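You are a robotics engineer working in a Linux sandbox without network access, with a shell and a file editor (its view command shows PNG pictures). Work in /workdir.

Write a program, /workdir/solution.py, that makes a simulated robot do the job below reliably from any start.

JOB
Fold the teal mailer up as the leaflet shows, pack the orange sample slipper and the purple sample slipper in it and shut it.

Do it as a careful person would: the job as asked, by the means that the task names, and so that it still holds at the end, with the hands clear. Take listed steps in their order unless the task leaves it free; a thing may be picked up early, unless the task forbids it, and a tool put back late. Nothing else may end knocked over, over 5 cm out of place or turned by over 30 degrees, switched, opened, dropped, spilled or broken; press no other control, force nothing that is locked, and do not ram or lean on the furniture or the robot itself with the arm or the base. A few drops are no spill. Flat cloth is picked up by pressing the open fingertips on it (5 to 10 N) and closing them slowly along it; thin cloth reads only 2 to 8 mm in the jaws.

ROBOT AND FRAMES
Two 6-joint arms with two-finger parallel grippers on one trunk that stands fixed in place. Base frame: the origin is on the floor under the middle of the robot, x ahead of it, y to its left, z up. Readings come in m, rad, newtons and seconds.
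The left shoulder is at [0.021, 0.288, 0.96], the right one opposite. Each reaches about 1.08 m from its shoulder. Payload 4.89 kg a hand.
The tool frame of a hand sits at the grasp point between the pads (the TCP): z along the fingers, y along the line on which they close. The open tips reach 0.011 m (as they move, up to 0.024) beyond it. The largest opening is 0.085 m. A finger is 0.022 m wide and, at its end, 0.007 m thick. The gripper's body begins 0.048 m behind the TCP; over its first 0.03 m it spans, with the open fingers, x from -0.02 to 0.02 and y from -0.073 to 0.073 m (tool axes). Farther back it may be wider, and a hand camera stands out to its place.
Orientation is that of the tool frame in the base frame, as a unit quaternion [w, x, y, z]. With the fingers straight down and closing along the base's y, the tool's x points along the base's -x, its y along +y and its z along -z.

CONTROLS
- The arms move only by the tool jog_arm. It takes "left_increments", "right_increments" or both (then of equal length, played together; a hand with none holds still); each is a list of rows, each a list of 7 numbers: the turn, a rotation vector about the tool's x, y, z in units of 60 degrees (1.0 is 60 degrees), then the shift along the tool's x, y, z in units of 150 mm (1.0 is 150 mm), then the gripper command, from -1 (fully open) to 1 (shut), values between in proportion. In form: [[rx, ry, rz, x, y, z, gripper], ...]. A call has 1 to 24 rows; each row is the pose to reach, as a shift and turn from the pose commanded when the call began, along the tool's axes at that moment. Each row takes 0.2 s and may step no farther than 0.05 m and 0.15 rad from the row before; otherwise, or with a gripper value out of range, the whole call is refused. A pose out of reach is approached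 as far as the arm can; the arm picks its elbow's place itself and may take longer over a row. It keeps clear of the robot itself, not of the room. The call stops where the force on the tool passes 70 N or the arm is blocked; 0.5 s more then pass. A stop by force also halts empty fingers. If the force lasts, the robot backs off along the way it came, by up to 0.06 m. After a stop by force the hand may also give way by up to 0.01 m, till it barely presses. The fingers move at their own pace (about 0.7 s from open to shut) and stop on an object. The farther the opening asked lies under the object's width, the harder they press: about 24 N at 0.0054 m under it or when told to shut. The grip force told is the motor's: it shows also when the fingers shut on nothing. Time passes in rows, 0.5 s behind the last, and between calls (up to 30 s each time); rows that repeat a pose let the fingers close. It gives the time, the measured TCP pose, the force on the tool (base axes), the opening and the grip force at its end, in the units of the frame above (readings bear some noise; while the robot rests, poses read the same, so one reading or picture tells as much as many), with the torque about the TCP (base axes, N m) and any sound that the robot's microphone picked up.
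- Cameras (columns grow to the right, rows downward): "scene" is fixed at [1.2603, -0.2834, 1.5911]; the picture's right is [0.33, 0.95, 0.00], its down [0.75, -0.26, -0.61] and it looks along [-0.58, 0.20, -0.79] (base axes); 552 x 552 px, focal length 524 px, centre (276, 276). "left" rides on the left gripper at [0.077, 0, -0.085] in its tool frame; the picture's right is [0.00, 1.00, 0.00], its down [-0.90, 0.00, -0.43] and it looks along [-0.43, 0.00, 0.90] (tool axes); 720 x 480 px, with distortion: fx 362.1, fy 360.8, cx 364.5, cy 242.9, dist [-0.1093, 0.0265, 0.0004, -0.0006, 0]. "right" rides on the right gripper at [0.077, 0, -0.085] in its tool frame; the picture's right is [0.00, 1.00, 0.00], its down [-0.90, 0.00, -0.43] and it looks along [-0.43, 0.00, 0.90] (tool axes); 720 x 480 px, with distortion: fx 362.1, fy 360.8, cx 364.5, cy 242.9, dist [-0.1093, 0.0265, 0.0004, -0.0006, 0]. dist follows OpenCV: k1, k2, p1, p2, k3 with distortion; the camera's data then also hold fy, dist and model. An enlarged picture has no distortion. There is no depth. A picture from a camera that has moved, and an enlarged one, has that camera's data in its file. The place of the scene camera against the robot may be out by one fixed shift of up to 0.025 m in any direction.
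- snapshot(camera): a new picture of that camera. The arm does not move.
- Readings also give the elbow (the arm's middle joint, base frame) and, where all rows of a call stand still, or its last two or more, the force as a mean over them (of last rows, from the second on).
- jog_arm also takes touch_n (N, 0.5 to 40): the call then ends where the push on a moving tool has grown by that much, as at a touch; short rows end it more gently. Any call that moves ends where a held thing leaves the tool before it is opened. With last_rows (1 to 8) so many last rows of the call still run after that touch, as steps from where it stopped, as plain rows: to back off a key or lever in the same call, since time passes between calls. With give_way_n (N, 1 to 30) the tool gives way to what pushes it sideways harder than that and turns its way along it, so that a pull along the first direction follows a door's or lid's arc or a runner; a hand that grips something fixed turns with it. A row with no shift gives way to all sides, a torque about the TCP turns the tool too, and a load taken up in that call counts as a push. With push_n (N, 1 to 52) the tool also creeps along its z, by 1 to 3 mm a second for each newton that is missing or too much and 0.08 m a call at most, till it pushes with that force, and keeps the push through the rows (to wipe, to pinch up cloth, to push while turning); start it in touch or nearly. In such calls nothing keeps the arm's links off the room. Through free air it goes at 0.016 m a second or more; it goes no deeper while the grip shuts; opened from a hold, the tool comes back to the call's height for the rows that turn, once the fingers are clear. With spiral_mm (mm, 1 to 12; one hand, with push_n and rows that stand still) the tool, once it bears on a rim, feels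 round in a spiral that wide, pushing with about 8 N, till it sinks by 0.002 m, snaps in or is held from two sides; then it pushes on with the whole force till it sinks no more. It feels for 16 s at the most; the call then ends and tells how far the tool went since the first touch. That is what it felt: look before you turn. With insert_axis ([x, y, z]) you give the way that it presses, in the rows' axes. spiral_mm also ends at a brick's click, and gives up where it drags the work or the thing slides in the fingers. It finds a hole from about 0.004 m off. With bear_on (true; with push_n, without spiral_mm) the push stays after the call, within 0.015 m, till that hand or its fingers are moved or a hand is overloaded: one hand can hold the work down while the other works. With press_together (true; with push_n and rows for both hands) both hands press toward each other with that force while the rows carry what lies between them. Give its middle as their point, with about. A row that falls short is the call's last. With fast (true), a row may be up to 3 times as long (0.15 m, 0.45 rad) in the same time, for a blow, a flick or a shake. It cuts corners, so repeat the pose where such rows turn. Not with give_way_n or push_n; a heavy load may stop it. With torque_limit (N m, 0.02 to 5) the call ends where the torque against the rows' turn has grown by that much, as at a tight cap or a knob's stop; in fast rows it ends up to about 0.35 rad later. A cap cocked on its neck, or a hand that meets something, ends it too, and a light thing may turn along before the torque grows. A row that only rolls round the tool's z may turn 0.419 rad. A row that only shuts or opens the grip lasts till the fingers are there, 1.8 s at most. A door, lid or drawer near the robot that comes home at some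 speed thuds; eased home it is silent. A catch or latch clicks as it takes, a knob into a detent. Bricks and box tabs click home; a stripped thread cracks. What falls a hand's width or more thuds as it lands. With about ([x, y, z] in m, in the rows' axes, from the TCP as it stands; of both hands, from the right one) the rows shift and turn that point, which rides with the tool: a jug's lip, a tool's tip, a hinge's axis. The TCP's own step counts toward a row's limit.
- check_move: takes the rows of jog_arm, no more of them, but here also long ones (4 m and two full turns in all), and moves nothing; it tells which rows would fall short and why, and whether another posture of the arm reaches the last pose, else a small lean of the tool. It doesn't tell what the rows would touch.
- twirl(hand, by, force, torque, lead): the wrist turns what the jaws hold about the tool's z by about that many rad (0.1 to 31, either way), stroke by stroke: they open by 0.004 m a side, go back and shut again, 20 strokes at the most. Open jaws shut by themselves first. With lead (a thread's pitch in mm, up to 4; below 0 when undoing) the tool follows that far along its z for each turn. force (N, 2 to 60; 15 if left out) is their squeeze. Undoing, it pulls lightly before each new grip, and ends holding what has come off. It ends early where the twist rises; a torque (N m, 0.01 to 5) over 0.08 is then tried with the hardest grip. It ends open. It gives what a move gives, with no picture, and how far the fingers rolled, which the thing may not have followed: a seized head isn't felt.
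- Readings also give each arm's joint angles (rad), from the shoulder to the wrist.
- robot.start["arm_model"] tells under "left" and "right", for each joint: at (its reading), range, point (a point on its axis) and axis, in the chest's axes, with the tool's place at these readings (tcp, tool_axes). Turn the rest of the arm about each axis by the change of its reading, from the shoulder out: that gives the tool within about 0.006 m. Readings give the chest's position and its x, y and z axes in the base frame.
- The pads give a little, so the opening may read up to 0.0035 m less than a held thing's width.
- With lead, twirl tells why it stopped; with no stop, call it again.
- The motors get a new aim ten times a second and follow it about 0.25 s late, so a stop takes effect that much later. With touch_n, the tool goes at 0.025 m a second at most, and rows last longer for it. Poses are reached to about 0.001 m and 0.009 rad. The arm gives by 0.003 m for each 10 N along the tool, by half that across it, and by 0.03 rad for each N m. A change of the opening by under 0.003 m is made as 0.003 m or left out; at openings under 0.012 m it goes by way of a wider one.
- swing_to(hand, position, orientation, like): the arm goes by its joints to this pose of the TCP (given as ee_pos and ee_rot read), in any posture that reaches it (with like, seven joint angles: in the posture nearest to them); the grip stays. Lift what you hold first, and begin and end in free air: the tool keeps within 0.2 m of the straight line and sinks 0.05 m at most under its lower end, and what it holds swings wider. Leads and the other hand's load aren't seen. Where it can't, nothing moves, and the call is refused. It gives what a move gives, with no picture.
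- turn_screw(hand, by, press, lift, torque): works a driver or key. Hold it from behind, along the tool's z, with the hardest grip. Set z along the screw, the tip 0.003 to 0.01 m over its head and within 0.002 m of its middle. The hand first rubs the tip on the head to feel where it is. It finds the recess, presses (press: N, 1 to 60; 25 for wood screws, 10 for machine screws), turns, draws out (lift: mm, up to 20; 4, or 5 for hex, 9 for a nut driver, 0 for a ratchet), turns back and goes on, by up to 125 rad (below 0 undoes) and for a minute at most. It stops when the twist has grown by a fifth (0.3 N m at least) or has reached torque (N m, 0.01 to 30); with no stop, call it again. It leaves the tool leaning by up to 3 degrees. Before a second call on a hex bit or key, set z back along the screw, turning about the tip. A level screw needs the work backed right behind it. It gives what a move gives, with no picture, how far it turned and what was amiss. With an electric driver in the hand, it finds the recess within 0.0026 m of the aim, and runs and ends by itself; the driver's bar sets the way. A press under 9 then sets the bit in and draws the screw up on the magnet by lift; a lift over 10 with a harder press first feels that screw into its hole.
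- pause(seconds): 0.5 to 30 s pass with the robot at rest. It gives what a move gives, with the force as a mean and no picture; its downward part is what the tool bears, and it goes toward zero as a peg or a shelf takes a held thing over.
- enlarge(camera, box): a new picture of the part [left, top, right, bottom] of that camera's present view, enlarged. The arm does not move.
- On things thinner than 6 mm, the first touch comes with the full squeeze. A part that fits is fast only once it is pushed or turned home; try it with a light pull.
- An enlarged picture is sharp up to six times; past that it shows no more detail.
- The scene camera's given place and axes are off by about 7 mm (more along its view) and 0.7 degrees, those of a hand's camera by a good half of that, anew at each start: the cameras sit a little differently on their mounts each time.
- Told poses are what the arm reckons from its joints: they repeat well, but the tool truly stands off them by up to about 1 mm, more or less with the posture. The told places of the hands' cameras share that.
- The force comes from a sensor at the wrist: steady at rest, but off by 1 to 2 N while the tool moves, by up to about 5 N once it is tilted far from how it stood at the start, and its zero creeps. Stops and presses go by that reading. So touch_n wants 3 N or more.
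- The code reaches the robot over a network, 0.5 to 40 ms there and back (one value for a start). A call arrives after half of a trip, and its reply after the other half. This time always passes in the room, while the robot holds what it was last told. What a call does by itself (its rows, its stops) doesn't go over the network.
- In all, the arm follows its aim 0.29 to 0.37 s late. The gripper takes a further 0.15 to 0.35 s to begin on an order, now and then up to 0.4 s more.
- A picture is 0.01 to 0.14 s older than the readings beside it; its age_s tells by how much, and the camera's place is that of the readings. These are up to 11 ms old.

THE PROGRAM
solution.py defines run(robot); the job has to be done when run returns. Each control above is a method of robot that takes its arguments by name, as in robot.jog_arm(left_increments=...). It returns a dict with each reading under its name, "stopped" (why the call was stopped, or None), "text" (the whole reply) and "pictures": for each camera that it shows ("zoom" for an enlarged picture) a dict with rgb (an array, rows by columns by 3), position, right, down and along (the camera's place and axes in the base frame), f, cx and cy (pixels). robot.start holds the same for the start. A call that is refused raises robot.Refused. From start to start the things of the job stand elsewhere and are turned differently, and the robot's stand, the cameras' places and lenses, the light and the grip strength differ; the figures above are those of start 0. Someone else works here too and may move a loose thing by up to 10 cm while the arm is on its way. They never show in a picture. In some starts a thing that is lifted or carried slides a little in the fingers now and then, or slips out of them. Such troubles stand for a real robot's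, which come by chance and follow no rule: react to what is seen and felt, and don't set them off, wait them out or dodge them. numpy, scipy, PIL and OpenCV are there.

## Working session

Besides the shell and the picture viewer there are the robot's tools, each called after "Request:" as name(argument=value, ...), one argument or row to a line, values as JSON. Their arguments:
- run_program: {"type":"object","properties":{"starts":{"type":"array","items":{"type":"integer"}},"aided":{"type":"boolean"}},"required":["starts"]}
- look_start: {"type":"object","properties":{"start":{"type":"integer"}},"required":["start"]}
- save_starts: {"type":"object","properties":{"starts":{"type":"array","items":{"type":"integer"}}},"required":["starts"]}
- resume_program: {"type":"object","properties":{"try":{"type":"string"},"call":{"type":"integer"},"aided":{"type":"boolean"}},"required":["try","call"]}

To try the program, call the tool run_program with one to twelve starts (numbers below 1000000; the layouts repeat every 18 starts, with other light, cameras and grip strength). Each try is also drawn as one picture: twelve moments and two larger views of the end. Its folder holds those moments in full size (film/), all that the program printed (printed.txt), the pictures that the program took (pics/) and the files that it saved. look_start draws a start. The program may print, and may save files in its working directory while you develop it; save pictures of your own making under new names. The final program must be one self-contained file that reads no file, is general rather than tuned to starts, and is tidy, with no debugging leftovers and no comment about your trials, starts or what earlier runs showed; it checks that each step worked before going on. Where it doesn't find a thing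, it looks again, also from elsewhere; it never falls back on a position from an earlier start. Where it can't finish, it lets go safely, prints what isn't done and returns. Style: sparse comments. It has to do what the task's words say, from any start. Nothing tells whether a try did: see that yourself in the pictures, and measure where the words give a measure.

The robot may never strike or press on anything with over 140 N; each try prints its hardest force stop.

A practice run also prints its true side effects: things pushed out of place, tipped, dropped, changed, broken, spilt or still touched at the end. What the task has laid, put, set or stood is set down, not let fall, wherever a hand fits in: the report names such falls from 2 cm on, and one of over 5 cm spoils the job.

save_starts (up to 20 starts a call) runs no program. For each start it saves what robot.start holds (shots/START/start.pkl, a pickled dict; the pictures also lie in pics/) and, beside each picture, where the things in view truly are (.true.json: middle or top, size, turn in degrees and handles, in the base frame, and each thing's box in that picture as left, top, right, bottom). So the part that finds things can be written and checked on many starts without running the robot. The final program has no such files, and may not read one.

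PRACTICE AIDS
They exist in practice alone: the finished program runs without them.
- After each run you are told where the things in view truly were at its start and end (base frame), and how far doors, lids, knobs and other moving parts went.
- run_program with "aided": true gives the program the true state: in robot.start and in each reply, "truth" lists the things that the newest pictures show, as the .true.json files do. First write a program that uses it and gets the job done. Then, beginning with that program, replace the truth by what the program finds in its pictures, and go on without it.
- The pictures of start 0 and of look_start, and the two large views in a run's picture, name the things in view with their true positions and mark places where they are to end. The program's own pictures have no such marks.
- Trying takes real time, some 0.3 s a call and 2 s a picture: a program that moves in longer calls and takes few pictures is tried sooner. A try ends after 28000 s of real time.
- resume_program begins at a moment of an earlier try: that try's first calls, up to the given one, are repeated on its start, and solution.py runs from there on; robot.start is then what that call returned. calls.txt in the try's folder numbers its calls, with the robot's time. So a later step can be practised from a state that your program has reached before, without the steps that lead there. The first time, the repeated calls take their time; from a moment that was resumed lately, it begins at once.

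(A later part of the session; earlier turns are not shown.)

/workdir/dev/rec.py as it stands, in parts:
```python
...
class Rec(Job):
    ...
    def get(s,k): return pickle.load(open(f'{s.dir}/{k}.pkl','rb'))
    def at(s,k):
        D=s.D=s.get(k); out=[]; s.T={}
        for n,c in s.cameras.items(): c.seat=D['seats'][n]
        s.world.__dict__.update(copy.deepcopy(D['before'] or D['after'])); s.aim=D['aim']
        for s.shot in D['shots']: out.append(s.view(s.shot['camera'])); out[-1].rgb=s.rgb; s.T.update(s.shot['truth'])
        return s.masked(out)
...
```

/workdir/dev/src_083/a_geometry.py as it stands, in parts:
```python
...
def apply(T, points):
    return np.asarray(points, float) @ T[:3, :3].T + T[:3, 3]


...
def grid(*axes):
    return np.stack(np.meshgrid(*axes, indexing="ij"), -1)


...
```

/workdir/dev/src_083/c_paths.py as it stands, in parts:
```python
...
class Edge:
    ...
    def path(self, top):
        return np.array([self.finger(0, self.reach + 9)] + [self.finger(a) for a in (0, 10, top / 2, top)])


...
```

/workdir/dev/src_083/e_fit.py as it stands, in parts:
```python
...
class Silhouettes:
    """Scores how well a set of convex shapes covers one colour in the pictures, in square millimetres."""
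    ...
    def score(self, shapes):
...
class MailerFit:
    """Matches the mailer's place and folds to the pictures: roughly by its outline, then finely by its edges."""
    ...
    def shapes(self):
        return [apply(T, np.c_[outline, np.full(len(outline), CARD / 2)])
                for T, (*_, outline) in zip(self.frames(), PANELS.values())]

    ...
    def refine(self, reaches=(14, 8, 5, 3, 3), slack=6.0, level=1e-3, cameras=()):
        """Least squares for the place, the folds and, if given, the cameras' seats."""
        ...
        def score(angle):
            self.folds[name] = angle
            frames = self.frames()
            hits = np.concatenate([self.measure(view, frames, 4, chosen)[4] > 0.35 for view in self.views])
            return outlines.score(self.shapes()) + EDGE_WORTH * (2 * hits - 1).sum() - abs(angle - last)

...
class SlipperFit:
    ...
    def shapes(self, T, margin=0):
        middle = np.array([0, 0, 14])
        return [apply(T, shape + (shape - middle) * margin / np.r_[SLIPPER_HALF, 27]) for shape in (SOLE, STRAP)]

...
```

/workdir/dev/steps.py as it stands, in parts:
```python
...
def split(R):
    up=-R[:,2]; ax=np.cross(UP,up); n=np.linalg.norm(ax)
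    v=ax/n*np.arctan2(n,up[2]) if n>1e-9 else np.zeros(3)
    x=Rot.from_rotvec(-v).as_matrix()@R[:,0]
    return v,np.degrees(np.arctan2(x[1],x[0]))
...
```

```bash
cd /workdir; cat dev/t24.py dev/rec.py dev/s_shut.py dev/resume.py dev/build.py dev/lids.py; cat dev/ed.py
```

```text
# where the tuck's top edge is thought to be before it is folded, against the truth
from resume import *
for d in sorted(glob.glob('/workdir/data/0[5-8]*_start*')):
    if not os.path.isdir(d): continue
    n=len(glob.glob(d+'/*.pkl'))-1
    for k in range(max(n-9,0),n):
        D=pickle.load(open(f'{d}/{k}.pkl','rb')); F=D['after']['folds']
        if D['kind']=='look' and F['right wing']>80 and F['left wing']>80 and F['lid']<30:
            T={}
            for s in D['shots'][-3:]: T.update(s['truth'])
            t=T['teal mailer tuck flap']; Bi=np.linalg.inv(D['after']['box'])
            c,p=apply(Bi,np.array(t['centre'])*1000),apply(Bi,np.array(t['pivot'])*1000)
            true=c[1]-29*sin(t['now']+T['teal mailer lid']['now']+T.get('teal mailer back wall',{'now':89})['now']-90)
            e=lambda f:apply(panel_frames(f)['tuck'],[0,322,1.5])[1]
            print(d[14:].replace('_start','_'),f"{true:.0f} {e({'back':90,'lid':F['lid']+F['back']-90})-true:+.1f} {e(F)-true:+.1f}",end=' | '); break
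# rec.py RUN START K...: pictures of recorded looks -> pics/t.png ; Rec(run,start).at(k) -> views
from data import *
class Rec(Job):
    def __init__(s,run,start):
        s.dir=sorted(glob.glob(f'/workdir/data/{int(run):03d}_start{start}')+glob.glob(f'/workdir/data/{int(run):03d}_start{start}_*'))[-1]
        class R: Refused=KeyError
        R.start=pickle.load(open(s.dir+'/start.pkl','rb')); super().__init__(R); s.count=len(glob.glob(s.dir+'/*.pkl'))-1
    def call(s,name,**k):
        s.reading=s.shot['reading']; p=picture(s.shot); s.rgb=p['rgb']; return {'pictures':{s.shot['camera']:p}}
    def get(s,k): return pickle.load(open(f'{s.dir}/{k}.pkl','rb'))
    def at(s,k):
        D=s.D=s.get(k); out=[]; s.T={}
        for n,c in s.cameras.items(): c.seat=D['seats'][n]
        s.world.__dict__.update(copy.deepcopy(D['before'] or D['after'])); s.aim=D['aim']
        for s.shot in D['shots']: out.append(s.view(s.shot['camera'])); out[-1].rgb=s.rgb; s.T.update(s.shot['truth'])
        return s.masked(out)
if __name__=='__main__':
    r=Rec(*sys.argv[1:3]); ims=[]
    for k in sys.argv[3:]:
        for v in r.at(k):
            im=v.rgb.copy(); cv2.drawContours(im,cv2.findContours((v.layers['clear']>.5).astype(np.uint8),cv2.RETR_LIST,1)[0],-1,(255,255,0),2); ims.append(im)
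    sheet(ims,3,480)
from resume import *
def rebuilt(robot,cls=Watched):
    b=resumed(robot,cls,76,181,34); b.reading=robot.start; b.aim={h:b.measured(h) for h in HANDS}
    b.call('snapshot',camera='left'); b.call('snapshot',camera='right'); b.truth(); b.world.box[2,3]=b.last_seen[0][2,3]
    b.world.folds.update({f'{h} {n}':90 for h in HANDS for n in ('wall','strip','inner','wing','front ear','back ear')},front=90,back=90)
    b.last_seen=b.world.box,dict(b.world.folds); b.todo=[]
    for n,y in zip(SLIPPERS,(32,-29)): b.world.slippers[n]=b.world.box@placed(0,y,3,0)
    b.look(); return b
def run(robot):
    b=rebuilt(robot)
    b.attempt('shutting',lambda:b.fold('shut',HANDS,b.shut_lid)); b.look()
# resume.py RUN START: lists the looks (call numbers); resumed(robot,cls,run,start,k) rebuilds the job there
from aided import *
import glob
def folder(run,start): return sorted(glob.glob(f'/workdir/data/{int(run):03d}_start{start}'))[-1]
class Proxy:
    def __init__(s,robot,start): s._r=robot; s.start=start
    def __getattr__(s,k): return getattr(s._r,k)
def resumed(robot,cls,run,start,k):
    d=folder(run,start); b=cls(Proxy(robot,pickle.load(open(d+'/start.pkl','rb')))); D=pickle.load(open(f'{d}/{k}.pkl','rb'))
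    b.world.__dict__.update(D['after']); b.aim=D['aim']; b.__dict__.update(D['job']); b.n=D['n']; b.reading=D['shots'][-1]['reading']
    for n,c in b.cameras.items(): c.seat=D['seats'][n]
    b.scene=b.view('scene'); return b
if __name__=='__main__':
    d=folder(*sys.argv[1:3]); o=[]
    for k in range(len(glob.glob(d+'/*.pkl'))-1):
        D=pickle.load(open(f'{d}/{k}.pkl','rb')); F=D['after']['folds']
        if D['kind']=='look': o.append(f"{k}@{D['n']}"+'s'*int(F['left inner']>80)+'s'*int(F['right inner']>80)+'w'*int(F['left wing']>80)+'w'*int(F['right wing']>80))
    print(*o)
# build.py [dev]: solution.py = the parts in src/ joined, or the logging stub
import glob,re,sys
if sys.argv[1:]: s="import sys; sys.path.insert(0,'/workdir/dev')\nfrom %s import run\n"%('aided' if sys.argv[1]=='dev' else sys.argv[1])
else: s='\n\n\n'.join(re.sub(r'^from [a-j]_\w+ import \*\n','',open(f).read()).strip('\n') for f in sorted(glob.glob('/workdir/src/?_*.py')))+'\n'
open('/workdir/solution.py','w').write(s)
import sys,re,glob
for d in sorted(f for r in sys.argv[1:] for f in glob.glob(f'/workdir/runs/{r}_start*/log.txt')):
    o=[];bs='';first=None
    for l in open(d):
        l=re.sub(r'\[ +','[',re.sub(' +',' ',l)); A=lambda k:int((re.search(r' '+k+r'=(-?\d+)',l) or [0,0])[1]); b=re.search(r'BOX \[(\S+) (\S+) \S+\] (\S+)',l)
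        m=re.search(r'([LR])\[([^]]*)\] f\[([^]]*)\] w(\d+)',l)
        if re.match(r'#\d+ back_up',l): bs=f"{m.group(1)} stop {m.group(2).split()[1]} box {b.group(2) if b else 0} B{A('B')} F{A('F')}"
        if re.match(r'#\d+ shut_lid',l) and 54<=A('Lid')<=74 and m: o.append(f"{A('Lid')}/{A('Tk')} f{float(m.group(3).split()[2]):.0f}"); first=first or (f"y{b.group(2)} a{b.group(3)}" if b else 'y0')
    if o: print(d.split('/')[-2].replace('_start','_'),bs,'->',first,'|'.join(o[:5]))
def sub(p,a,b):
    import glob
    p=glob.glob('/workdir/src/'+p+'_*.py')[0] if len(p)==1 else '/workdir/'+p
    s=open(p).read(); assert a in s,(p,a); open(p,'w').write(s.replace(a,b))
def swap(p,a,z,b):
    import glob
    p=glob.glob('/workdir/src/'+p+'_*.py')[0] if len(p)==1 else '/workdir/'+p
    s=open(p).read(); i=s.index(a); j=s.index(z,i+1) if z else len(s); open(p,'w').write(s[:i]+b+s[j:])
```

```bash
cd /workdir; cat dev/aided.py; ls runs | tail -20; for s in 160 161; do echo == $s; grep -nE "back_up|fold_tuck|shut_lid" runs/083_start$s/log.txt | cut -c1-220 | head -32; done
```

```text
import sys,os,pickle,copy,traceback,time; sys.path.insert(0,'/workdir/dev')
from devtools import *
from j_job import *
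import e_fit,f_sight
cv2.setNumThreads(1)
SH={v:c for k,(v,c) in NAMES.items()}
def state(W): return copy.deepcopy(W.__dict__)
class Recorded(Logged):
    """keeps pictures, readings and truth as a dataset; the truth is only logged"""
    def __init__(s,robot):
        super().__init__(robot); s.shots=[]; s.k=0; s.lastpos={}; s.note(robot.start)
        s.dir='/workdir/data/'+os.path.basename(os.getcwd()); os.makedirs(s.dir,exist_ok=True); pickle.dump(dict(robot.start),open(s.dir+'/start.pkl','wb'))
    def note(s,r):
        super().note(r)
        for n,t in s.fresh.items():
            if 'teal mailer ' not in n:
                c=np.r_[np.array(t.get('centre',t.get('top')))*1000,t.get('yaw') or 0]
                if n in s.lastpos and length((c-s.lastpos[n])[:3])>8: log('   MOVED',n,s.lastpos[n],'->',c,'tilt',t.get('tilt'))
                s.lastpos[n]=c
    def call(s,name,**k):
        r=super().call(name,**k)
        if name in('snapshot','enlarge'):
            p=dict(next(iter(r['pictures'].values()))); p['rgb']=cv2.imencode('.jpg',p['rgb'],[cv2.IMWRITE_JPEG_QUALITY,95,cv2.IMWRITE_JPEG_SAMPLING_FACTOR,cv2.IMWRITE_JPEG_SAMPLING_FACTOR_444])[1].tobytes()
            s.shots.append({'n':s.n,'name':name,'camera':k['camera'],'picture':p,'reading':{a:b for a,b in s.reading.items() if a not in('pictures','text','truth','arm_model')},'truth':s.fresh})
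        return r
    def true_now(s):
        T={}
        for shot in s.shots[-3:]: T.update(shot['truth'])
        return T
    def report(s,kind):
        T,W=s.true_now(),s.world; B=true_box(T); o=f'{kind}{s.k} ({W.box[0,3]:.0f},{W.box[1,3]:.0f},{W.box[2,3]:.1f},{yaw_of(W.box):.0f})'
        if B is not None: d=np.linalg.inv(B)@W.box; o+=f' err {d[:2,3]} {yaw_of(d):.1f}'
        if FITS: o+=f' sup {FITS[-1][0]:.2f}/{FITS[-1][1]}'+(f' x{len(FITS)}' if len(FITS)>1 else '')
        for k,(v,c) in NAMES.items():
            t=T.get('teal mailer '+k,s.seen.get('teal mailer '+k,{})).get('now',W.folds[v])
            if max(abs(W.folds[v]),abs(t))>2.5: o+=f' {c}:{W.folds[v]:.0f}'+(f'/{t:.0f}' if abs(t-W.folds[v])>2.5 else '')
        for c in SLIPPERS:
            t=T.get(c+' sample slipper')
            if c not in W.slippers: o+=f' NO {c}'
            elif t: d=np.linalg.inv(true_slipper(t))@W.slippers[c]; o+=f' {c[0]}{d[:3,3].round()}{yaw_of(d):.0f}' if apart(d,np.eye(4))>9 else ''
        log(o)
    def mark(s,kind,before):
        pickle.dump({'kind':kind,'shots':s.shots,'before':before,'after':state(s.world),'seats':{k:c.seat for k,c in s.cameras.items()},'n':s.n,'aim':dict(s.aim),
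            'job':{k:getattr(s,k) for k in ('todo','place','first_place','last_seen')}},open(f'{s.dir}/{s.k}.pkl','wb')); s.shots=[]; s.k+=1; FITS.clear()
FITS=[]
_refine=MailerFit.refine
def refine(self,*a,**k):
    _refine(self,*a,**k); FITS.append((self.support,self.seen.sum(),self.box)); return self
MailerFit.refine=refine
_track=f_sight.track_mailer
def track(*a):
    f=_track(*a); FITS.append((f.support,f.seen.sum(),f.box)); FITS.pop(0); return f
f_sight.track_mailer=track
class Watched(Recorded,Job):
    def survey(s,*a):
        try: super().survey(*a)
        finally:
            s.report('SURVEY')
            if 'mailer leaflet' in s.seen and s.world.leaflet is not None: log('leaflet err',round(apart(true_leaflet(s.seen['mailer leaflet']),s.world.leaflet)),'corner',s.world.corner[:2,3],round(yaw_of(s.world.corner)))
            s.mark('survey',None)
    def look(s):
        before=state(s.world)
        try: super().look()
        finally: s.report('LOOK'); s.mark('look',before)
    def confirm(s):
        before=state(s.world)
        try: super().confirm()
        finally:
            B=true_box(s.true_now()); log(f'confirm{s.k} sup {FITS[-1][0]:.2f}/{FITS[-1][1]} apart {apart(FITS[-1][2],before["box"]):.1f}',*([] if B is None else [f'true {apart(B,before["box"]):.1f}'])); s.mark('confirm',before)
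    def take(s,name,h,grip):
        before=state(s.world); log('take',name,h,grip)
        try: super().take(name,h,grip)
        finally: s.report('take'); s.mark('take',before)
    def set_down(s,h,level):
        for n in SLIPPERS:
            t=s.fresh.get(n+' sample slipper')
            if t and n not in s.world.slippers: log('bring true grip',carried(np.linalg.inv(true_slipper(t)),s.aim[h])[[0,1,2,5]],t['tilt'])
        super().set_down(h,level)
    def attempt(s,what,action):
        def logged():
            if what!='looking': log('STEP',what,'at call',s.n)
            try: action()
            except Exception as e: log('TROUBLE',what,repr(e),*[f.name for f in traceback.extract_tb(e.__traceback__)[2:]]); raise
        return super().attempt(what,logged)
def run(robot,cls=Watched):
    b=cls(robot)
    try: u=b.work(); log('UNDONE' if u else 'DONE',u[:1],f'cpu {time.process_time():.0f}'); print(u[:1] or 'done')
    except Exception as e: log('FAILED',traceback.format_exc()); print('failed',repr(e))
075_start159
075_start163
075_start170
075_start181
076_start152
076_start181
077_start181
078_start181
079_start181
080_start181
081_start181
082_start181
083_start160
083_start161
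083_start162
083_start164
083_start165
083_start167
083_start188
083_start199
== 160
465:#391 back_up<fold_tuck L[-8.8 71.1 35.8] f[-0.1  0.8 -1.5] w0 B=89 lbe=90 lO=90 lT=92 lI=88 lW=91 rbe=90 rO=90 rT=92 rI=88 rW=91 | BOX [ 0.2 -3.6  1.3] 0.5 tilt 0 
467:#393 fold_tuck<shut_lid R[ -0.  -31.8 181.1] f[-1.1 -0.5  5.5] w0 B=91 Lid=19 Tk=85 lbe=90 lO=90 lT=92 lI=88 lW=91 rbe=90 rT=92 rI=88 rW=91 | BOX [ 0.  -2.6  1.3] 0.5 tilt 0 
468:#394 fold_tuck<shut_lid R[  0.1 -49.9 134.7] f[-0.6 -2.7  3.7] w0 F=91 B=91 Lid=38 Tk=113 lbe=90 lO=90 lT=92 lI=88 lW=91 rbe=90 rI=88 rW=91 | BOX [ 0.  -2.6  1.3] 0.5 tilt 0 
469:#395 fold_tuck<shut_lid R[  0.2   0.5 268.7] f[-0.8 -0.7  0.4] w0 B=91 Lid=15 Tk=58 lbe=90 lO=90 lT=92 lI=88 lW=91 rbe=90 rT=92 rI=88 rW=91 | BOX [ 0.  -2.6  1.3] 0.5 tilt 0 
471:#397 shut_lid<fold R[  0.4  24.7 228.9] f[-1.1  1.9 -1. ] w42 B=91 Lid=15 Tk=58 lbe=90 lO=90 lT=92 lI=88 lW=91 rbe=90 rT=92 rI=88 rW=91 | BOX [ 0.  -2.6  1.3] 0.5 tilt 0 
472:#398 shut_lid<fold R[  0.2   6.9 215.1] f[-1.   2.1 -0.5] w42 B=91 Lid=17 Tk=59 lbe=90 lO=90 lT=92 lI=88 lW=91 rbe=90 rT=92 rI=88 rW=91 | BOX [ 0.  -2.6  1.3] 0.5 tilt 0 
473:#399 shut_lid<fold R[  0.3  -8.6 197.4] f[-0.8  1.6 -0.1] w42 B=91 Lid=24 Tk=70 lbe=90 lO=90 lT=92 lI=88 lW=91 rbe=90 rT=92 rI=88 rW=91 | BOX [ 0.  -2.6  1.3] 0.5 tilt 0 
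474:#400 shut_lid<fold R[  0.2 -18.8 178.1] f[-1.6  1.1  0.7] w42 B=91 Lid=31 Tk=82 lbe=90 lO=90 lT=92 lI=88 lW=91 rbe=90 rT=92 rI=88 rW=91 | BOX [ 0.  -2.6  1.3] 0.5 tilt 0 
475:#401 shut_lid<fold R[  0.4 -29.1 150.3] f[-0.5  0.5  1.4] w42 F=91 B=91 Lid=41 Tk=96 lbe=90 lO=90 lT=92 lI=88 lW=91 rbe=90 rI=88 rW=91 | BOX [ 0.  -2.6  1.3] 0.5 tilt 0 
476:#402 shut_lid<fold R[  0.2 -33.  125.7] f[-0.9 -1.7  2. ] w42 F=91 B=91 Lid=51 Tk=109 lbe=90 lO=90 lT=92 lI=88 lW=91 rbe=90 rT=92 rW=91 | BOX [ 0.  -2.6  1.3] 0.5 tilt 0 
477:#403 shut_lid<fold R[  0.3 -35.2 108.6] f[-1.2 -1.3  1.7] w42 F=91 B=91 Lid=59 Tk=114 lbe=90 lO=90 lT=92 lI=88 lW=91 rbe=90 rT=92 rW=91 | BOX [-0.1 -1.6  1.3] 0.5 tilt 0 
478:#404 shut_lid<fold R[  0.1 -37.5  98.2] f[-0.6 -1.8  1.2] w42 F=91 B=91 Lid=64 Tk=114 lbe=90 lO=90 lT=92 lI=88 lW=91 rbe=90 rT=92 rW=91 | BOX [-0.1 -1.6  1.3] 0.5 tilt 0 
479:#405 shut_lid<fold R[  0.3 -39.2  92. ] f[-1.4 -0.9  0.8] w42 F=91 B=91 Lid=67 Tk=113 lbe=90 lO=90 lT=92 lI=88 lW=91 rbe=90 rT=92 rW=91 | BOX [-0.1 -1.6  1.3] 0.5 tilt 0 
480:#406 shut_lid<fold R[  0.4 -41.4  87. ] f[-0.5 -1.2  1.9] w44 g4 F=91 B=91 Lid=70 Tk=110 lfe=90 lbe=90 lT=92 lI=88 lW=91 rfe=90 rT=92 rW=91 | BOX [-0.1 -1.6  1.3] 0.5 tilt 0 
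481:#407 shut_lid<fold R[ -0.2 -54.9  85.1] f[-1.6  1.5 -0.8] w60 F=90 B=91 Lid=72 Tk=102 lfe=90 lbe=90 lT=92 lI=88 lW=91 rfe=90 rT=92 rW=91 | BOX [-1.  -2.7  1.3] 0.5 tilt 0 
482:#408 shut_lid<fold R[ -0.3 -65.4  85.7] f[-0.6  0.2  1.6] w75 F=90 B=91 Lid=73 Tk=102 lfe=90 lbe=90 lT=92 lI=88 lW=91 rfe=90 rT=92 rW=91 | BOX [-0.6 -4.7  1.3] 0.5 tilt 0 
483:#409 shut_lid<fold R[  0.4 -70.6  81.9] f[ 0.2 -0.8  3.5] w80 F=90 B=91 Lid=80 Tk=98 lfe=90 lbe=90 lT=92 lI=88 lW=91 rfe=90 rT=92 rW=91 | BOX [-0.3 -6.7  1.3] 0.5 tilt 0 
484:#410 shut_lid<fold R[ -0.3 -72.   68.5] f[-1.  -0.1  3.3] w80 F=89 B=91 Lid=89 Tk=91 lfe=90 lbe=90 lT=92 lW=91 rfe=90 rT=92 rI=88 rW=91 | BOX [-1.5 -5.9  1.3] 0.5 tilt 0 
485:#411 nudge<shut_lid R[  0.  -69.3  63.8] f[ 1.1  1.7 10.7] w82 g5 F=89 B=91 Lid=91 Tk=89 lfe=90 lbe=90 lT=92 lW=91 rfe=90 rT=92 rI=88 rW=91 | BOX [-1.5 -5.9  1.3] 0.5 tilt 0 
486:#412 nudge<shut_lid R[  0.4 -71.8  89.1] f[-1.2  0.1  0. ] w0 F=89 B=91 Lid=91 Tk=89 lbe=90 lO=90 lT=92 lI=88 lW=91 rfe=90 rbe=90 rT=92 | BOX [-1.3 -6.9  1.3] 0.5 tilt 0 
487:#413 shut_lid<fold R[  0.1 -55.1  97.9] f[-0.7 -1.1  0.2] w0 F=89 B=91 Lid=91 Tk=89 lbe=90 lO=90 lT=92 lI=88 lW=91 rbe=90 rT=92 rW=91 | BOX [-1.3 -6.9  1.3] 0.5 tilt 0 
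488:#414 shut_lid<fold R[  0.2 -55.6  64.5] f[ 1.4 -2.6 10.5] w0 F=89 B=91 Lid=91 Tk=88 lfe=90 lbe=90 lT=92 lW=91 rfe=90 rT=92 rI=88 rW=91 | BOX [-1.3 -6.9  1.3] 0.5 tilt 0 
489:#415 nudge<shut_lid R[  0.4 -55.8 120.9] f[-0.9 -0.5 -0.2] w0 F=89 B=91 Lid=91 Tk=88 lbe=90 lO=90 lT=92 lI=88 lW=91 rbe=90 rT=92 rW=91 | BOX [-1.3 -6.9  1.3] 0.5 tilt 0 
490:#416 nudge<shut_lid L[-8.8 85.7 44.7] f[-0.3 -0.  -1.6] w0 F=89 B=91 Lid=91 Tk=88 lbe=90 lO=90 lT=92 lI=88 lW=91 rbe=90 rT=92 rW=91 | BOX [-1.3 -6.9  1.3] 0.5 tilt 0 
== 161
523:#433 back_up<fold_tuck L[-7.6 71.4 35.7] f[-0.2 -0.8 -2.2] w0 B=89 lbe=90 lO=90 lT=91 lI=88 lW=91 rbe=90 rO=90 rT=91 rI=88 rW=91 | BOX [-0.  -3.1  1.6] 0.8 tilt 0 
528:#435 fold_tuck<shut_lid R[  0.1 -30.1 179. ] f[0.7 0.2 0.5] w0 B=91 Lid=4 lbe=90 lO=90 lT=91 lI=88 lW=91 rbe=90 rT=91 rI=88 rW=91 | BOX [ -0.3 -98.1   1.6] -0.2 tilt 0 
532:#436 fold_tuck<shut_lid R[ -0.1 -47.8 132.7] f[-0.1  0.1  0.3] w0 B=91 Lid=4 lbe=90 lT=91 lI=88 lW=91 rbe=90 rO=90 rT=91 rI=88 rW=91 | BOX [  -0.3 -121.1    1.6] -0.2 tilt 0 
533:#437 fold_tuck<shut_lid R[ -0.3   1.7 267.7] f[ 0.5 -0.2 -0.5] w0 B=91 Lid=2 lbe=90 lO=90 lT=91 lI=88 lW=91 rbe=90 rT=91 rI=88 rW=91 | BOX [  -0.3 -121.1    1.6] -0.2 tilt 0 
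535:#439 shut_lid<fold R[ -0.4  26.9 228.1] f[0.3 0.2 1.4] w42 B=91 Lid=2 lbe=90 lO=90 lT=91 lI=88 lW=91 rbe=90 rT=91 rI=88 rW=91 | BOX [  -0.3 -121.1    1.6] -0.2 tilt 0 
536:#440 shut_lid<fold R[ -0.3   8.  214.8] f[0.6 0.8 3.2] w42 B=91 Lid=8 Tk=2 lbe=90 lO=90 lT=91 lI=88 lW=91 rbe=90 rT=91 rI=88 rW=91 | BOX [  -0.3 -121.1    1.6] -0.2 tilt 0 
539:#441 shut_lid<fold R[ -0.5  -7.3 196.2] f[0.5 0.7 2. ] w42 B=91 Lid=7 Tk=2 lbe=90 lT=91 lI=88 lW=91 rbe=90 rO=90 rT=91 rI=88 rW=91 | BOX [  -0.3 -122.1   11.6] -0.2 tilt 8 
540:#442 shut_lid<fold R[ -0.5 -17.  176.9] f[0.  0.5 2.1] w42 B=91 Lid=8 Tk=2 lbe=90 lT=91 lI=88 lW=91 rbe=90 rO=90 rT=91 rI=88 rW=91 | BOX [  -0.3 -123.1   16.6] -0.2 tilt 13 
543:#443 shut_lid<fold R[  0.1 -26.8 149.5] f[0.2 0.9 2.1] w42 B=91 Lid=8 lbe=90 lT=91 lI=88 lW=91 rbe=90 rO=90 rT=91 rI=88 rW=91 | BOX [  -0.4 -125.1   24.6] -0.2 tilt 19 
545:#444 shut_lid<fold R[ -0.3 -30.6 124.7] f[0.5 1.1 4.1] w42 B=91 Lid=11 lbe=90 lO=90 lT=91 lI=88 lW=91 rbe=90 rO=90 rT=91 rI=88 rW=91 | BOX [  -0.4 -128.1   29.6] -0.2 tilt 24 
549:#445 shut_lid<fold R[ -0.4 -31.6 107.6] f[-0.4  1.8  3.6] w42 B=91 Lid=16 lbe=90 lO=90 lT=91 lI=88 lW=91 rbe=90 rO=90 rT=91 rI=88 rW=91 | BOX [  -1.4 -138.1   27.6] -0.2 tilt 22 
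553:#446 shut_lid<fold R[ -0.5 -34.   97.1] f[0.2 1.8 3. ] w42 B=91 Lid=22 lbe=90 lO=90 lT=91 lI=88 lW=91 rbe=90 rO=90 rT=91 rI=88 rW=91 | BOX [  -1.4 -150.1   20.6] 0.8 tilt 16 
556:#447 shut_lid<fold R[ -0.6 -36.1  90.8] f[0.2 1.6 2.5] w42 B=91 Lid=25 lbe=90 lO=90 lT=91 lI=88 lW=91 rbe=90 rO=90 rT=91 rI=88 rW=91 | BOX [  -2.4 -157.1   16.6] 0.8 tilt 13 
560:#448 shut_lid<fold R[  0.1 -39.3  84.5] f[0.2 0.9 1.7] w42 B=91 Lid=16 lbe=90 lO=90 lT=91 lI=88 lW=91 rbe=90 rT=91 rI=88 rW=91 | BOX [  -2.5 -188.1    4.6] -1.2 tilt 3 
564:#449 shut_lid<fold R[  0.1 -52.8  84.2] f[-0.2  0.1  1.2] w60 B=91 Lid=11 lbe=90 lT=91 lI=88 lW=91 rbe=90 rO=90 rT=91 rI=88 rW=91 | BOX [  -2.6 -202.1    1.6] -0.2 tilt 0 
565:#450 shut_lid<fold R[ -0.5 -63.6  84.5] f[0.4 0.1 0.3] w75 B=91 Lid=10 lbe=90 lT=91 lI=88 lW=91 rbe=90 rO=90 rT=91 rI=88 rW=91 | BOX [  -2.6 -203.1    1.6] -0.2 tilt 0 
566:#451 shut_lid<fold R[  0.3 -68.8  81.1] f[ 0.3  0.2 -0.1] w80 B=91 Lid=10 lbe=90 lT=91 lI=88 lW=91 rbe=90 rO=90 rT=91 rI=88 rW=91 | BOX [  -2.6 -203.1    1.6] -0.2 tilt 0 
567:#452 shut_lid<fold R[ -0.3 -69.5  67.6] f[-0.  -0.2  0.1] w80 B=91 Lid=10 lbe=90 lO=90 lT=91 lI=88 lW=91 rbe=90 rO=90 rT=91 rI=88 rW=91 | BOX [  -2.6 -203.1    1.6] -0.2 tilt 0 
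568:#453 nudge<shut_lid R[ -0.1 -69.7  58.1] f[ 0.7 -0.5  0. ] w80 B=91 Lid=10 lbe=90 lO=90 lT=91 lI=88 lW=91 rbe=90 rO=90 rT=91 rI=88 rW=91 | BOX [  -2.6 -203.1    1.6] -0.2 tilt 0 
569:#454 nudge<shut_lid R[ -0.1 -70.   88.3] f[-0.  -0.2  0.1] w0 B=91 Lid=10 lbe=90 lT=91 lI=88 lW=91 rbe=90 rO=90 rT=91 rI=88 rW=91 | BOX [  -2.6 -203.1    1.6] -0.2 tilt 0 
570:#455 shut_lid<fold R[ -0.1 -53.3  97. ] f[-0.1 -0.3 -0.2] w0 B=91 Lid=10 lbe=90 lT=91 lI=88 lW=91 rbe=90 rO=90 rT=91 rI=88 rW=91 | BOX [  -2.6 -203.1    1.6] -0.2 tilt 0 
571:#456 shut_lid<fold R[ -0.1 -53.6  60. ] f[ 0.3 -0.4  0.2] w0 B=91 Lid=10 lbe=90 lT=91 lI=88 lW=91 rbe=90 rO=90 rT=91 rI=88 rW=91 | BOX [  -2.6 -203.1    1.6] -0.2 tilt 0 
572:#457 nudge<shut_lid R[ -0.2 -53.9 120.4] f[-0.2 -0.7 -0.2] w0 B=91 Lid=10 lbe=90 lT=91 lI=88 lW=91 rbe=90 rO=90 rT=91 rI=88 rW=91 | BOX [  -2.6 -203.1    1.6] -0.2 tilt 0 
573:#458 nudge<shut_lid L[-7.9 86.9 45.3] f[-0.  -1.8 -2.3] w0 B=91 Lid=10 lbe=90 lT=91 lI=88 lW=91 rbe=90 rO=90 rT=91 rI=88 rW=91 | BOX [  -2.6 -203.1    1.6] -0.2 tilt 0 
```

```bash
cd /workdir/dev; sed -i 's|print(d\[14:\].*|print(d[14:].replace("_start","_"),f"{true:.0f} B{F[\x27back\x27]:.0f} L{F[\x27lid\x27]:.0f} T{F[\x27tuck\x27]:.0f} {e(F)-true:+.1f}",end=" \| "); break|' t24.py; time python3 t24.py; cat ../src/i_pack.py | sed -n 1,214p
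```

```text
051_20 75 B92 L-5 T-1 +1.2 | 051_21 74 B92 L-5 T1 -0.5 | 051_24 76 B91 L-4 T1 -0.2 | 051_28 74 B91 L-4 T-0 +0.9 | 054_19 77 B91 L-5 T0 -0.3 | 054_26 77 B90 L-3 T0 -0.3 | 054_27 78 B91 L-5 T1 -1.1 | 054_28 73 B92 L-4 T0 +1.0 | 054_29 77 B92 L-6 T-1 +1.3 | 054_30 76 B92 L-4 T-0 -0.5 | 056_33 77 B91 L-4 T-1 +0.4 | 056_35 75 B92 L-5 T-0 +0.4 | 056_36 76 B92 L-5 T-1 +0.8 | 056_39 75 B91 L-4 T0 -0.6 | 056_41 77 B92 L-5 T1 -0.6 | 056_42 73 B91 L-3 T1 +0.3 | 056_52 79 B92 L-5 T0 -1.5 | 057_22 77 B92 L-6 T-0 +0.6 | 057_32 76 B92 L-5 T0 -0.2 | 057_44 77 B91 L-4 T1 -0.6 | 057_46 76 B92 L-5 T-0 +1.2 | 064_41 77 B92 L-5 T1 -1.4 | 065_36 76 B91 L-4 T-1 +1.0 | 067_114 79 B92 L-7 T-2 +1.3 | 067_116 79 B90 L-4 T0 -0.1 | 067_122 14 B96 L9 T113 -30.8 | 070_114 74 B92 L-5 T-1 +1.7 | 070_119 75 B92 L-5 T-1 +0.3 | 070_122 74 B91 L-3 T-0 +0.5 | 070_125 74 B92 L-4 T-1 +1.2 | 070_126 74 B92 L-5 T-1 +1.2 | 070_127 73 B91 L-3 T-1 +1.3 | 070_128 75 B92 L-5 T1 -1.3 | 070_129 75 B92 L-4 T0 -1.0 | 076_152 74 B91 L-3 T-0 +1.0 | 080_181 72 B89 L-2 T0 +3.1 | 081_181 72 B90 L-2 T1 +3.0 | 083_160 74 B91 L-4 T-0 -0.9 | 083_161 73 B93 L-6 T-0 +0.3 | 083_162 74 B92 L-5 T-2 +1.4 | 083_164 74 B91 L-3 T-1 -0.2 | 083_165 75 B91 L-3 T0 +0.1 | 083_167 73 B92 L-5 T-0 +0.9 | 083_188 75 B91 L-4 T-0 +0.2 | 083_199 75 B91 L-3 T-1 +0.9 | from h_plan import *


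SLOTS = ((16, 32), (12, -29))
FOOTBED = grid(np.linspace(-55, 55, 5), (-13, 13), [15]).reshape(-1, 3)
OVER_WALL = 85
HEIGHTS = ((20, 42), (62, OVER_WALL))
STRAYS = (np.eye(4), placed(10, 12, 0, 5), placed(0, -12, 0, -5))
GATES = [[(0, -130)], [(195, -26)], [(-195, -26)]] + [
    [(sx * 195, -26), (sx * x, 5), (sx * x, 135)] for x in (240, 270) for sx in (1, -1)]


def squeezed(grip):
    """A grip with the opening that holds the soft slipper firmly but does not squash it out of the fingers."""
    return moved(grip, width=np.interp(grip[6], [30, 60, 64, 82], [9, 32, 32, 37]))


def released(grip):
    return moved(grip, width=np.maximum(grip[..., 6] - 12, 26))


def far_off(h):
    return pose([200, -SIGN[h] * 800, 1400], 180)


class Packing(Planning):
    """Moves the slippers."""

    def __init__(self, robot):
        super().__init__(robot)
        self.dead_ends, self.retaken = [], []

    def grip_ease(self, h, name, place, grips):
        poses = carried(place, grips)
        near = np.vstack([poses, backed(poses, 45), moved(poses, UP * 20)])
        room = self.clearance(h, near[:2 * len(poses)], far_off(OTHER[h]), skip=(name, "base"), blunt=True)
        return np.r_[room, self.ease(h, near, SLIPPERS) + 6].reshape(5, -1).min(0)

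    def ways_out(self, place, height, stay):
        """Ways from a place to where a slipper hangs free: at this height, or over the mailer if it stays there."""
        box, level = self.world.box, self.world.table
        x, y, z = (np.linalg.inv(box) @ place)[:3, 3]

        def at(xy, rise):
            return placed(*apply(box, [*xy, 0])[:2], level + rise, yaw_of(place))

        if not self.world.at_mailer(place):
            return [[at((x, y), max(height, z + 18))]]
        high = max(OVER_WALL, z + 18)
        overs = [[frame(UP * (high - z)) @ place, at((x, -26), high)]]
        if is_level(place) and self.world.slipper_distance(apply(box, [0, -26, 25])) > 10:
            overs.insert(0, [at((x, y), 50), at((0, -23), 50), at((0, -26), high)])
        return overs if stay else [over + [at(gate[0], high)] + [at(xy, height) for xy in gate]
                                   for over in overs for gate in GATES]

    def way_to_bring(self, name, h, grip, start, goal, height):
        """The hand's way with a slipper, and apart from that its way into the mailer. Low ways keep over the table."""
        world, arm, alone = self.world, self.arms[h], {"other": far_off(OTHER[h]), "skip": (name,)}
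        least = min(45, *world.support([start[:3, 3], goal[:3, 3]]) - 5) if height < OVER_WALL else -np.inf

        def poses(places):
            return np.array([carried(T, grip) for T in places])

        def free(places):
            middles = np.array([T[:3, 3] for T in places])
            return (world.support(middles).min() > least and arm.solve(poses(places))[0].min() > 0
                    and self.clearance(h, poses(places), **alone)[1:].min(initial=0) > -3
                    and self.slack(h, poses(places), 10, **alone) >= 0)

        stay = world.at_mailer(start) and world.at_mailer(goal)
        if stay and is_level(start):
            places = [frame(UP * 18) @ T for T in (start, goal)]
            if free(places):
                return poses(places), poses(places[1:])
        outs, backs = (list(filter(free, self.ways_out(T, height, stay))) for T in (start, goal))
        for bulge, pace, out, back in itertools.product(BULGES[:13], (1.5, 0.6), outs, backs):
            places = between(out[-1], back[-1], 12, 160 * bulge, pace)
            if np.abs(np.diff(arm.solve(poses(places))[1])).max() > 180:
                places = between(out[-1], back[-1], 12, 160 * bulge, pace, True)
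            if free(places):
                return poses(out[:-1] + places), poses(back[::-1])
        return None

    @contextlib.contextmanager
    def loaded(self, h, grip):
        (tcp, R), arm = tcp_of(grip), self.arms[h]
        arm.load = np.c_[(FOOTBED - tcp) @ R, np.full(len(FOOTBED), 15)]
        yield
        arm.load = arm.load[:0]

    def best_move(self, name, start, goals, heights):
        """The hand, grip, goal and way with which a slipper is best taken from its start to one of these goals."""
        grips, costs = slipper_grips(not is_level(start), on_side(start))
        start, options = footing(start), []
        for h in HANDS:
            taking = np.minimum(self.grip_ease(h, name, start, grips), 10)
            for goal, turned in itertools.product(goals, (False, True)):
                k = np.flatnonzero((taking > 1) & ((grips[:, 5] > 135) == turned))
                if len(k):
                    ease = np.minimum(taking[k], self.grip_ease(h, name, goal, released(grips[k])))
                    score = np.where(ease > 1, 30 + ease - costs[k], 0)
                    options.append((score.max(), h, grips[k[score.argmax()]], goal))
        options.sort(key=lambda option: -option[0])
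        for height, (score, h, grip, goal) in itertools.product(heights, options):
            with self.loaded(h, squeezed(grip)):
                legs = score > 0 and self.way_to_bring(name, h, squeezed(grip), start, goal, height)
            if legs:
                return h, grip, goal, legs
        return None

    def reach(self, name, h, grip):
        """Brings the fingers to a slipper, after a close look at it."""
        start = self.world.slippers[name]
        self.travel(h, backed(carried(footing(start), grip), 50), (name,))
        found = self.find_slipper(name, self.views(start[None, :3, 3]))
        if found is not None:
            self.world.slippers[name] = found
        if found is None or apart(found, start) > 40 or on_side(found) != on_side(start):
            raise Trouble("the slipper has been moved")
        grip = carried(footing(found), grip)
        self.go(h, backed(grip, 50), backed(grip, 12), step=12)
        self.go(h, grip, step=6, touch_n=12)

    def take(self, name, h, grip):
        self.reach(name, h, grip)
        self.shift(h, width=squeezed(grip)[6], rest=4, loose=True)
        if not self.holding(h):
            raise Trouble("the slipper is not in the fingers")
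        self.shift(h, UP * 18, step=12)

    def shove(self, name):
        """Opens the jaws between a slipper's strap and the mailer's wall, if that makes room for a grip."""
        start = self.world.slippers[name]
        way = (start - self.world.box)[:3, 3] @ start[:3, 0] + 22
        ease = {h: self.grip_ease(h, name, start, SHOVES).clip(None, 4) for h in HANDS}
        h = max(HANDS, key=lambda h: ease[h].max())
        if way < 5 or not is_level(start) or ease[h].max() < -2:
            return False
        finger = SHOVES[ease[h].argmax()]
        self.give_room(h, carried(start, [finger, backed(finger, 60)]))
        self.reach(name, h, finger)
        across = tool_axes(self.aim[h])[:, 1]
        spread = across * 41 / (across @ start[:3, 0])
        self.shift(h, spread / 2 - way * start[:3, 0], length(spread), step=3, rest=3, loose=True)
        self.world.slippers[name] = start @ placed(3 - way, 0, 0, 0)
        self.go(h, backed(self.aim[h], 45), step=20, loose=True)
        return True

    def set_down(self, h, level):
        """Lowers the hand until the slipper bears on something."""
        self.shift(h, UP * (level - self.aim[h][2]), step=5, touch_n=4)
        if self.aim[h][2] > level + 12:
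            self.shift(h, UP * (level - self.aim[h][2]), step=5, touch_n=8)

    def move_slipper(self, name, h, grip, goal, legs):
        self.give_room(h, np.vstack([backed(legs[0][0], 60), *legs]))
        self.take(name, h, grip)
        start = self.world.slippers.pop(name)
        try:
            self.go(h, legs[0], step=25, degrees=6, rest=1)
            if len(legs[1]) > 1:
                self.confirm()
                self.go(h, legs[1])
        finally:
            if self.holding(h):
                self.set_down(h, goal[2, 3] + grip[2])
        self.world.slippers[name] = brought(start, goal)
        self.shift(h, width=self.width(h) + 10, rest=3, loose=True)
        self.shift(h, UP * 6, released(grip)[6], rest=2, loose=True)
        self.go(h, backed(self.aim[h], 45), step=20, loose=True)

    def move_aside(self, name, balls, heights, onwards=()):
        """A move to the nearest free place; with goals given, to one from which the slipper can go on to them."""
        start, places = self.world.slippers[name], self.free_places(name, balls)
        for place, yaw in itertools.product(places[:40:3] + places[40::7][:40], (0, 180)):
            goal = place @ placed(0, 0, 0, yaw)
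            move = all(apart(goal, T) > 40 for T in self.dead_ends) and self.best_move(name, start, [goal], heights)
            if move and (not onwards or all(self.best_move(name, brought(start, goal @ off), onwards, heights)
                                            for off in STRAYS)):
                return move
        return None

    def set_aside(self, name, balls):
        move = self.move_aside(name, balls, HEIGHTS[0]) or self.move_aside(name, balls, HEIGHTS[1])
        if not move:
            raise Trouble(f"the {name} slipper cannot be set aside")
        self.move_slipper(name, *move)

    def stowed(self, name):
        """A slipper that lies in the way of the lid or of the other one is laid anew, as far as that can be done."""
        world = self.world
        leaves_room = abs(world.in_box(name)[:, 1].mean()) > 21 or all(map(world.packed, SLIPPERS))
        return world.packed(name) and (world.clear_of_lid(name) and leaves_room or self.retaken.count(name) >= 4)

    def pack(self, name):
        """Takes a slipper to its place in the mailer, or else to where it can be gripped anew."""
        world, start = self.world, self.world.slippers[name]
        taken = [world.in_box(other)[:, 1].mean() for other in SLIPPERS if other != name and world.packed(other)]
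        slots = [SLOTS[int(taken[0] > 0)]] if taken else SLOTS if world.packed(name) or on_side(start) else SLOTS[:1]
        goals = [world.box @ placed(-x * cos(yaw), y, CARD + 0.5, yaw) for x, y in slots for yaw in (0, 180)]
        card = apply(world.box, card_outline(world.folds))
        if world.packed(name):
            goals = [min(goals, key=lambda T: apart(T, start))]
            self.retaken.append(name)
            if not self.best_move(name, start, goals, HEIGHTS[0]) and self.shove(name):
                return None
        for heights in HEIGHTS:
            move = self.best_move(name, start, goals, heights)
            if not move:
                self.dead_ends.append(start)
                move = self.move_aside(name, np.c_[card, np.full(len(card), 45)], heights, goals)
            if move:
                return self.move_slipper(name, *move)
        raise Trouble(f"the {name} slipper cannot be reached")
real	0m0.674s
user	0m0.680s
sys	0m0.074s
```

```bash
cd /workdir/dev; cat > t25.py <<'EOF'
# support and covered share of teal for the 'shut' hypothesis, with the lid truly open or shut
from rec import *
import sys
def share(views,fit):
    gains=[(v.layers['teal']>0.5).astype(np.float32) for v in views]
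    S=Silhouettes(views,gains,fit.box[:3,3],2)
    hull=apply(fit.box,grid((-110,110),(-80,80),(0,250)).reshape(-1,3))
    return S.score(fit.shapes())/S.score(fit.shapes()+[hull])
ds=[d for d in sorted(glob.glob('/workdir/data/0[5-8]*_start*')) if os.path.isdir(d) and os.path.exists(d+'/start.pkl')]
for d in ds[int(sys.argv[1])::2]:
    run,start=d[14:].split('_start')
    if int(run)<56: continue
    try: r=Rec(run,start)
    except Exception as e: continue
    o=[]
    for k in range(max(r.count-5,0),r.count):
        D=r.get(k); F=D['after']['folds']
        if D['kind']=='look' and F['right wing']>80 and F['left wing']>80:
            try: views=r.at(k)[-3:]
            except Exception: continue
            lid=r.T.get('teal mailer lid',{}).get('now',-99)
            f=MailerFit(views,D['after']['box'],{**F,'lid':90,'tuck':90}).refine()
            o.append(f"L{lid:.0f} {f.support:.2f}{'S' if f.sound else ''} {share(views,f):.2f}")
    if o: print(run,start,' | '.join(o),flush=True)
EOF
(python3 t25.py 0 > /tmp/t25_0.txt 2>&1 & python3 t25.py 1 > /tmp/t25_1.txt 2>&1; wait); sort /tmp/t25_?.txt
```

```text
056 33 L-2 0.55 0.54 | L91 0.89S 0.99
056 35 L-2 0.62 0.48 | L91 0.92S 0.99
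056 36 L-2 0.59 0.56 | L91 0.94S 0.98
056 39 L-2 0.59 0.47 | L91 0.92S 0.99
056 41 L-2 0.53 0.52 | L91 0.91S 0.99
056 42 L-1 0.67 0.52 | L91 0.93S 0.99
056 52 L-2 0.66 0.48 | L91 0.93S 0.99
057 22 L-2 0.60 0.51 | L86 0.82 0.99 | L85 0.89 0.99
057 32 L-2 0.60 0.47 | L91 0.91S 0.99
057 44 L-2 0.70 0.54 | L86 0.90S 0.99
057 46 L-2 0.62 0.50 | L91 0.93S 0.99
064 41 L-2 0.54 0.51 | L91 0.87S 0.99
065 36 L-2 0.61 0.54 | L91 0.94S 0.98
067 114 L-3 0.60 0.46 | L91 0.93S 0.98
067 116 L-3 0.71 0.52 | L91 0.85S 0.99
067 122 L95 0.42 0.82 | L95 0.47 0.81 | L95 0.46 0.81 | L95 0.35 0.79
070 114 L-1 0.63 0.46 | L91 0.89S 0.98
070 119 L-1 0.57 0.51 | L91 0.89S 0.99
070 122 L-1 0.63 0.48 | L91 0.91S 0.99
070 125 L-1 0.64 0.48 | L91 0.91S 0.99
070 126 L-1 0.54 0.51 | L91 0.91S 0.99
070 127 L-1 0.65 0.55 | L91 0.92S 0.99
070 128 L-1 0.53 0.51 | L91 0.88S 0.99
070 129 L-1 0.56 0.46 | L91 0.91S 0.99
076 152 L-1 0.67 0.52 | L91 0.90S 0.99
080 181 L-1 0.57 0.58
081 181 L-1 0.63 0.58 | L91 0.82S 0.98
082 181 L56 0.61 0.76 | L92 0.84S 0.98
083 160 L-1 0.62 0.49 | L91 0.92S 0.99
083 161 L-1 0.59 0.49 | L10 0.77S 0.72
083 162 L3 0.64 0.66 | L3 0.63 0.67 | L3 0.66 0.66 | L3 0.63 0.67 | L3 0.61 0.66
083 164 L-1 0.62 0.52 | L91 0.91S 0.99
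083 165 L-1 0.64 0.55 | L91 0.89S 0.99
083 167 L-1 0.61 0.48 | L91 0.92S 0.99
083 188 L-1 0.64 0.51 | L10 0.79S 0.81
083 199 L-1 0.67 0.55 | L91 0.87S 0.99
```

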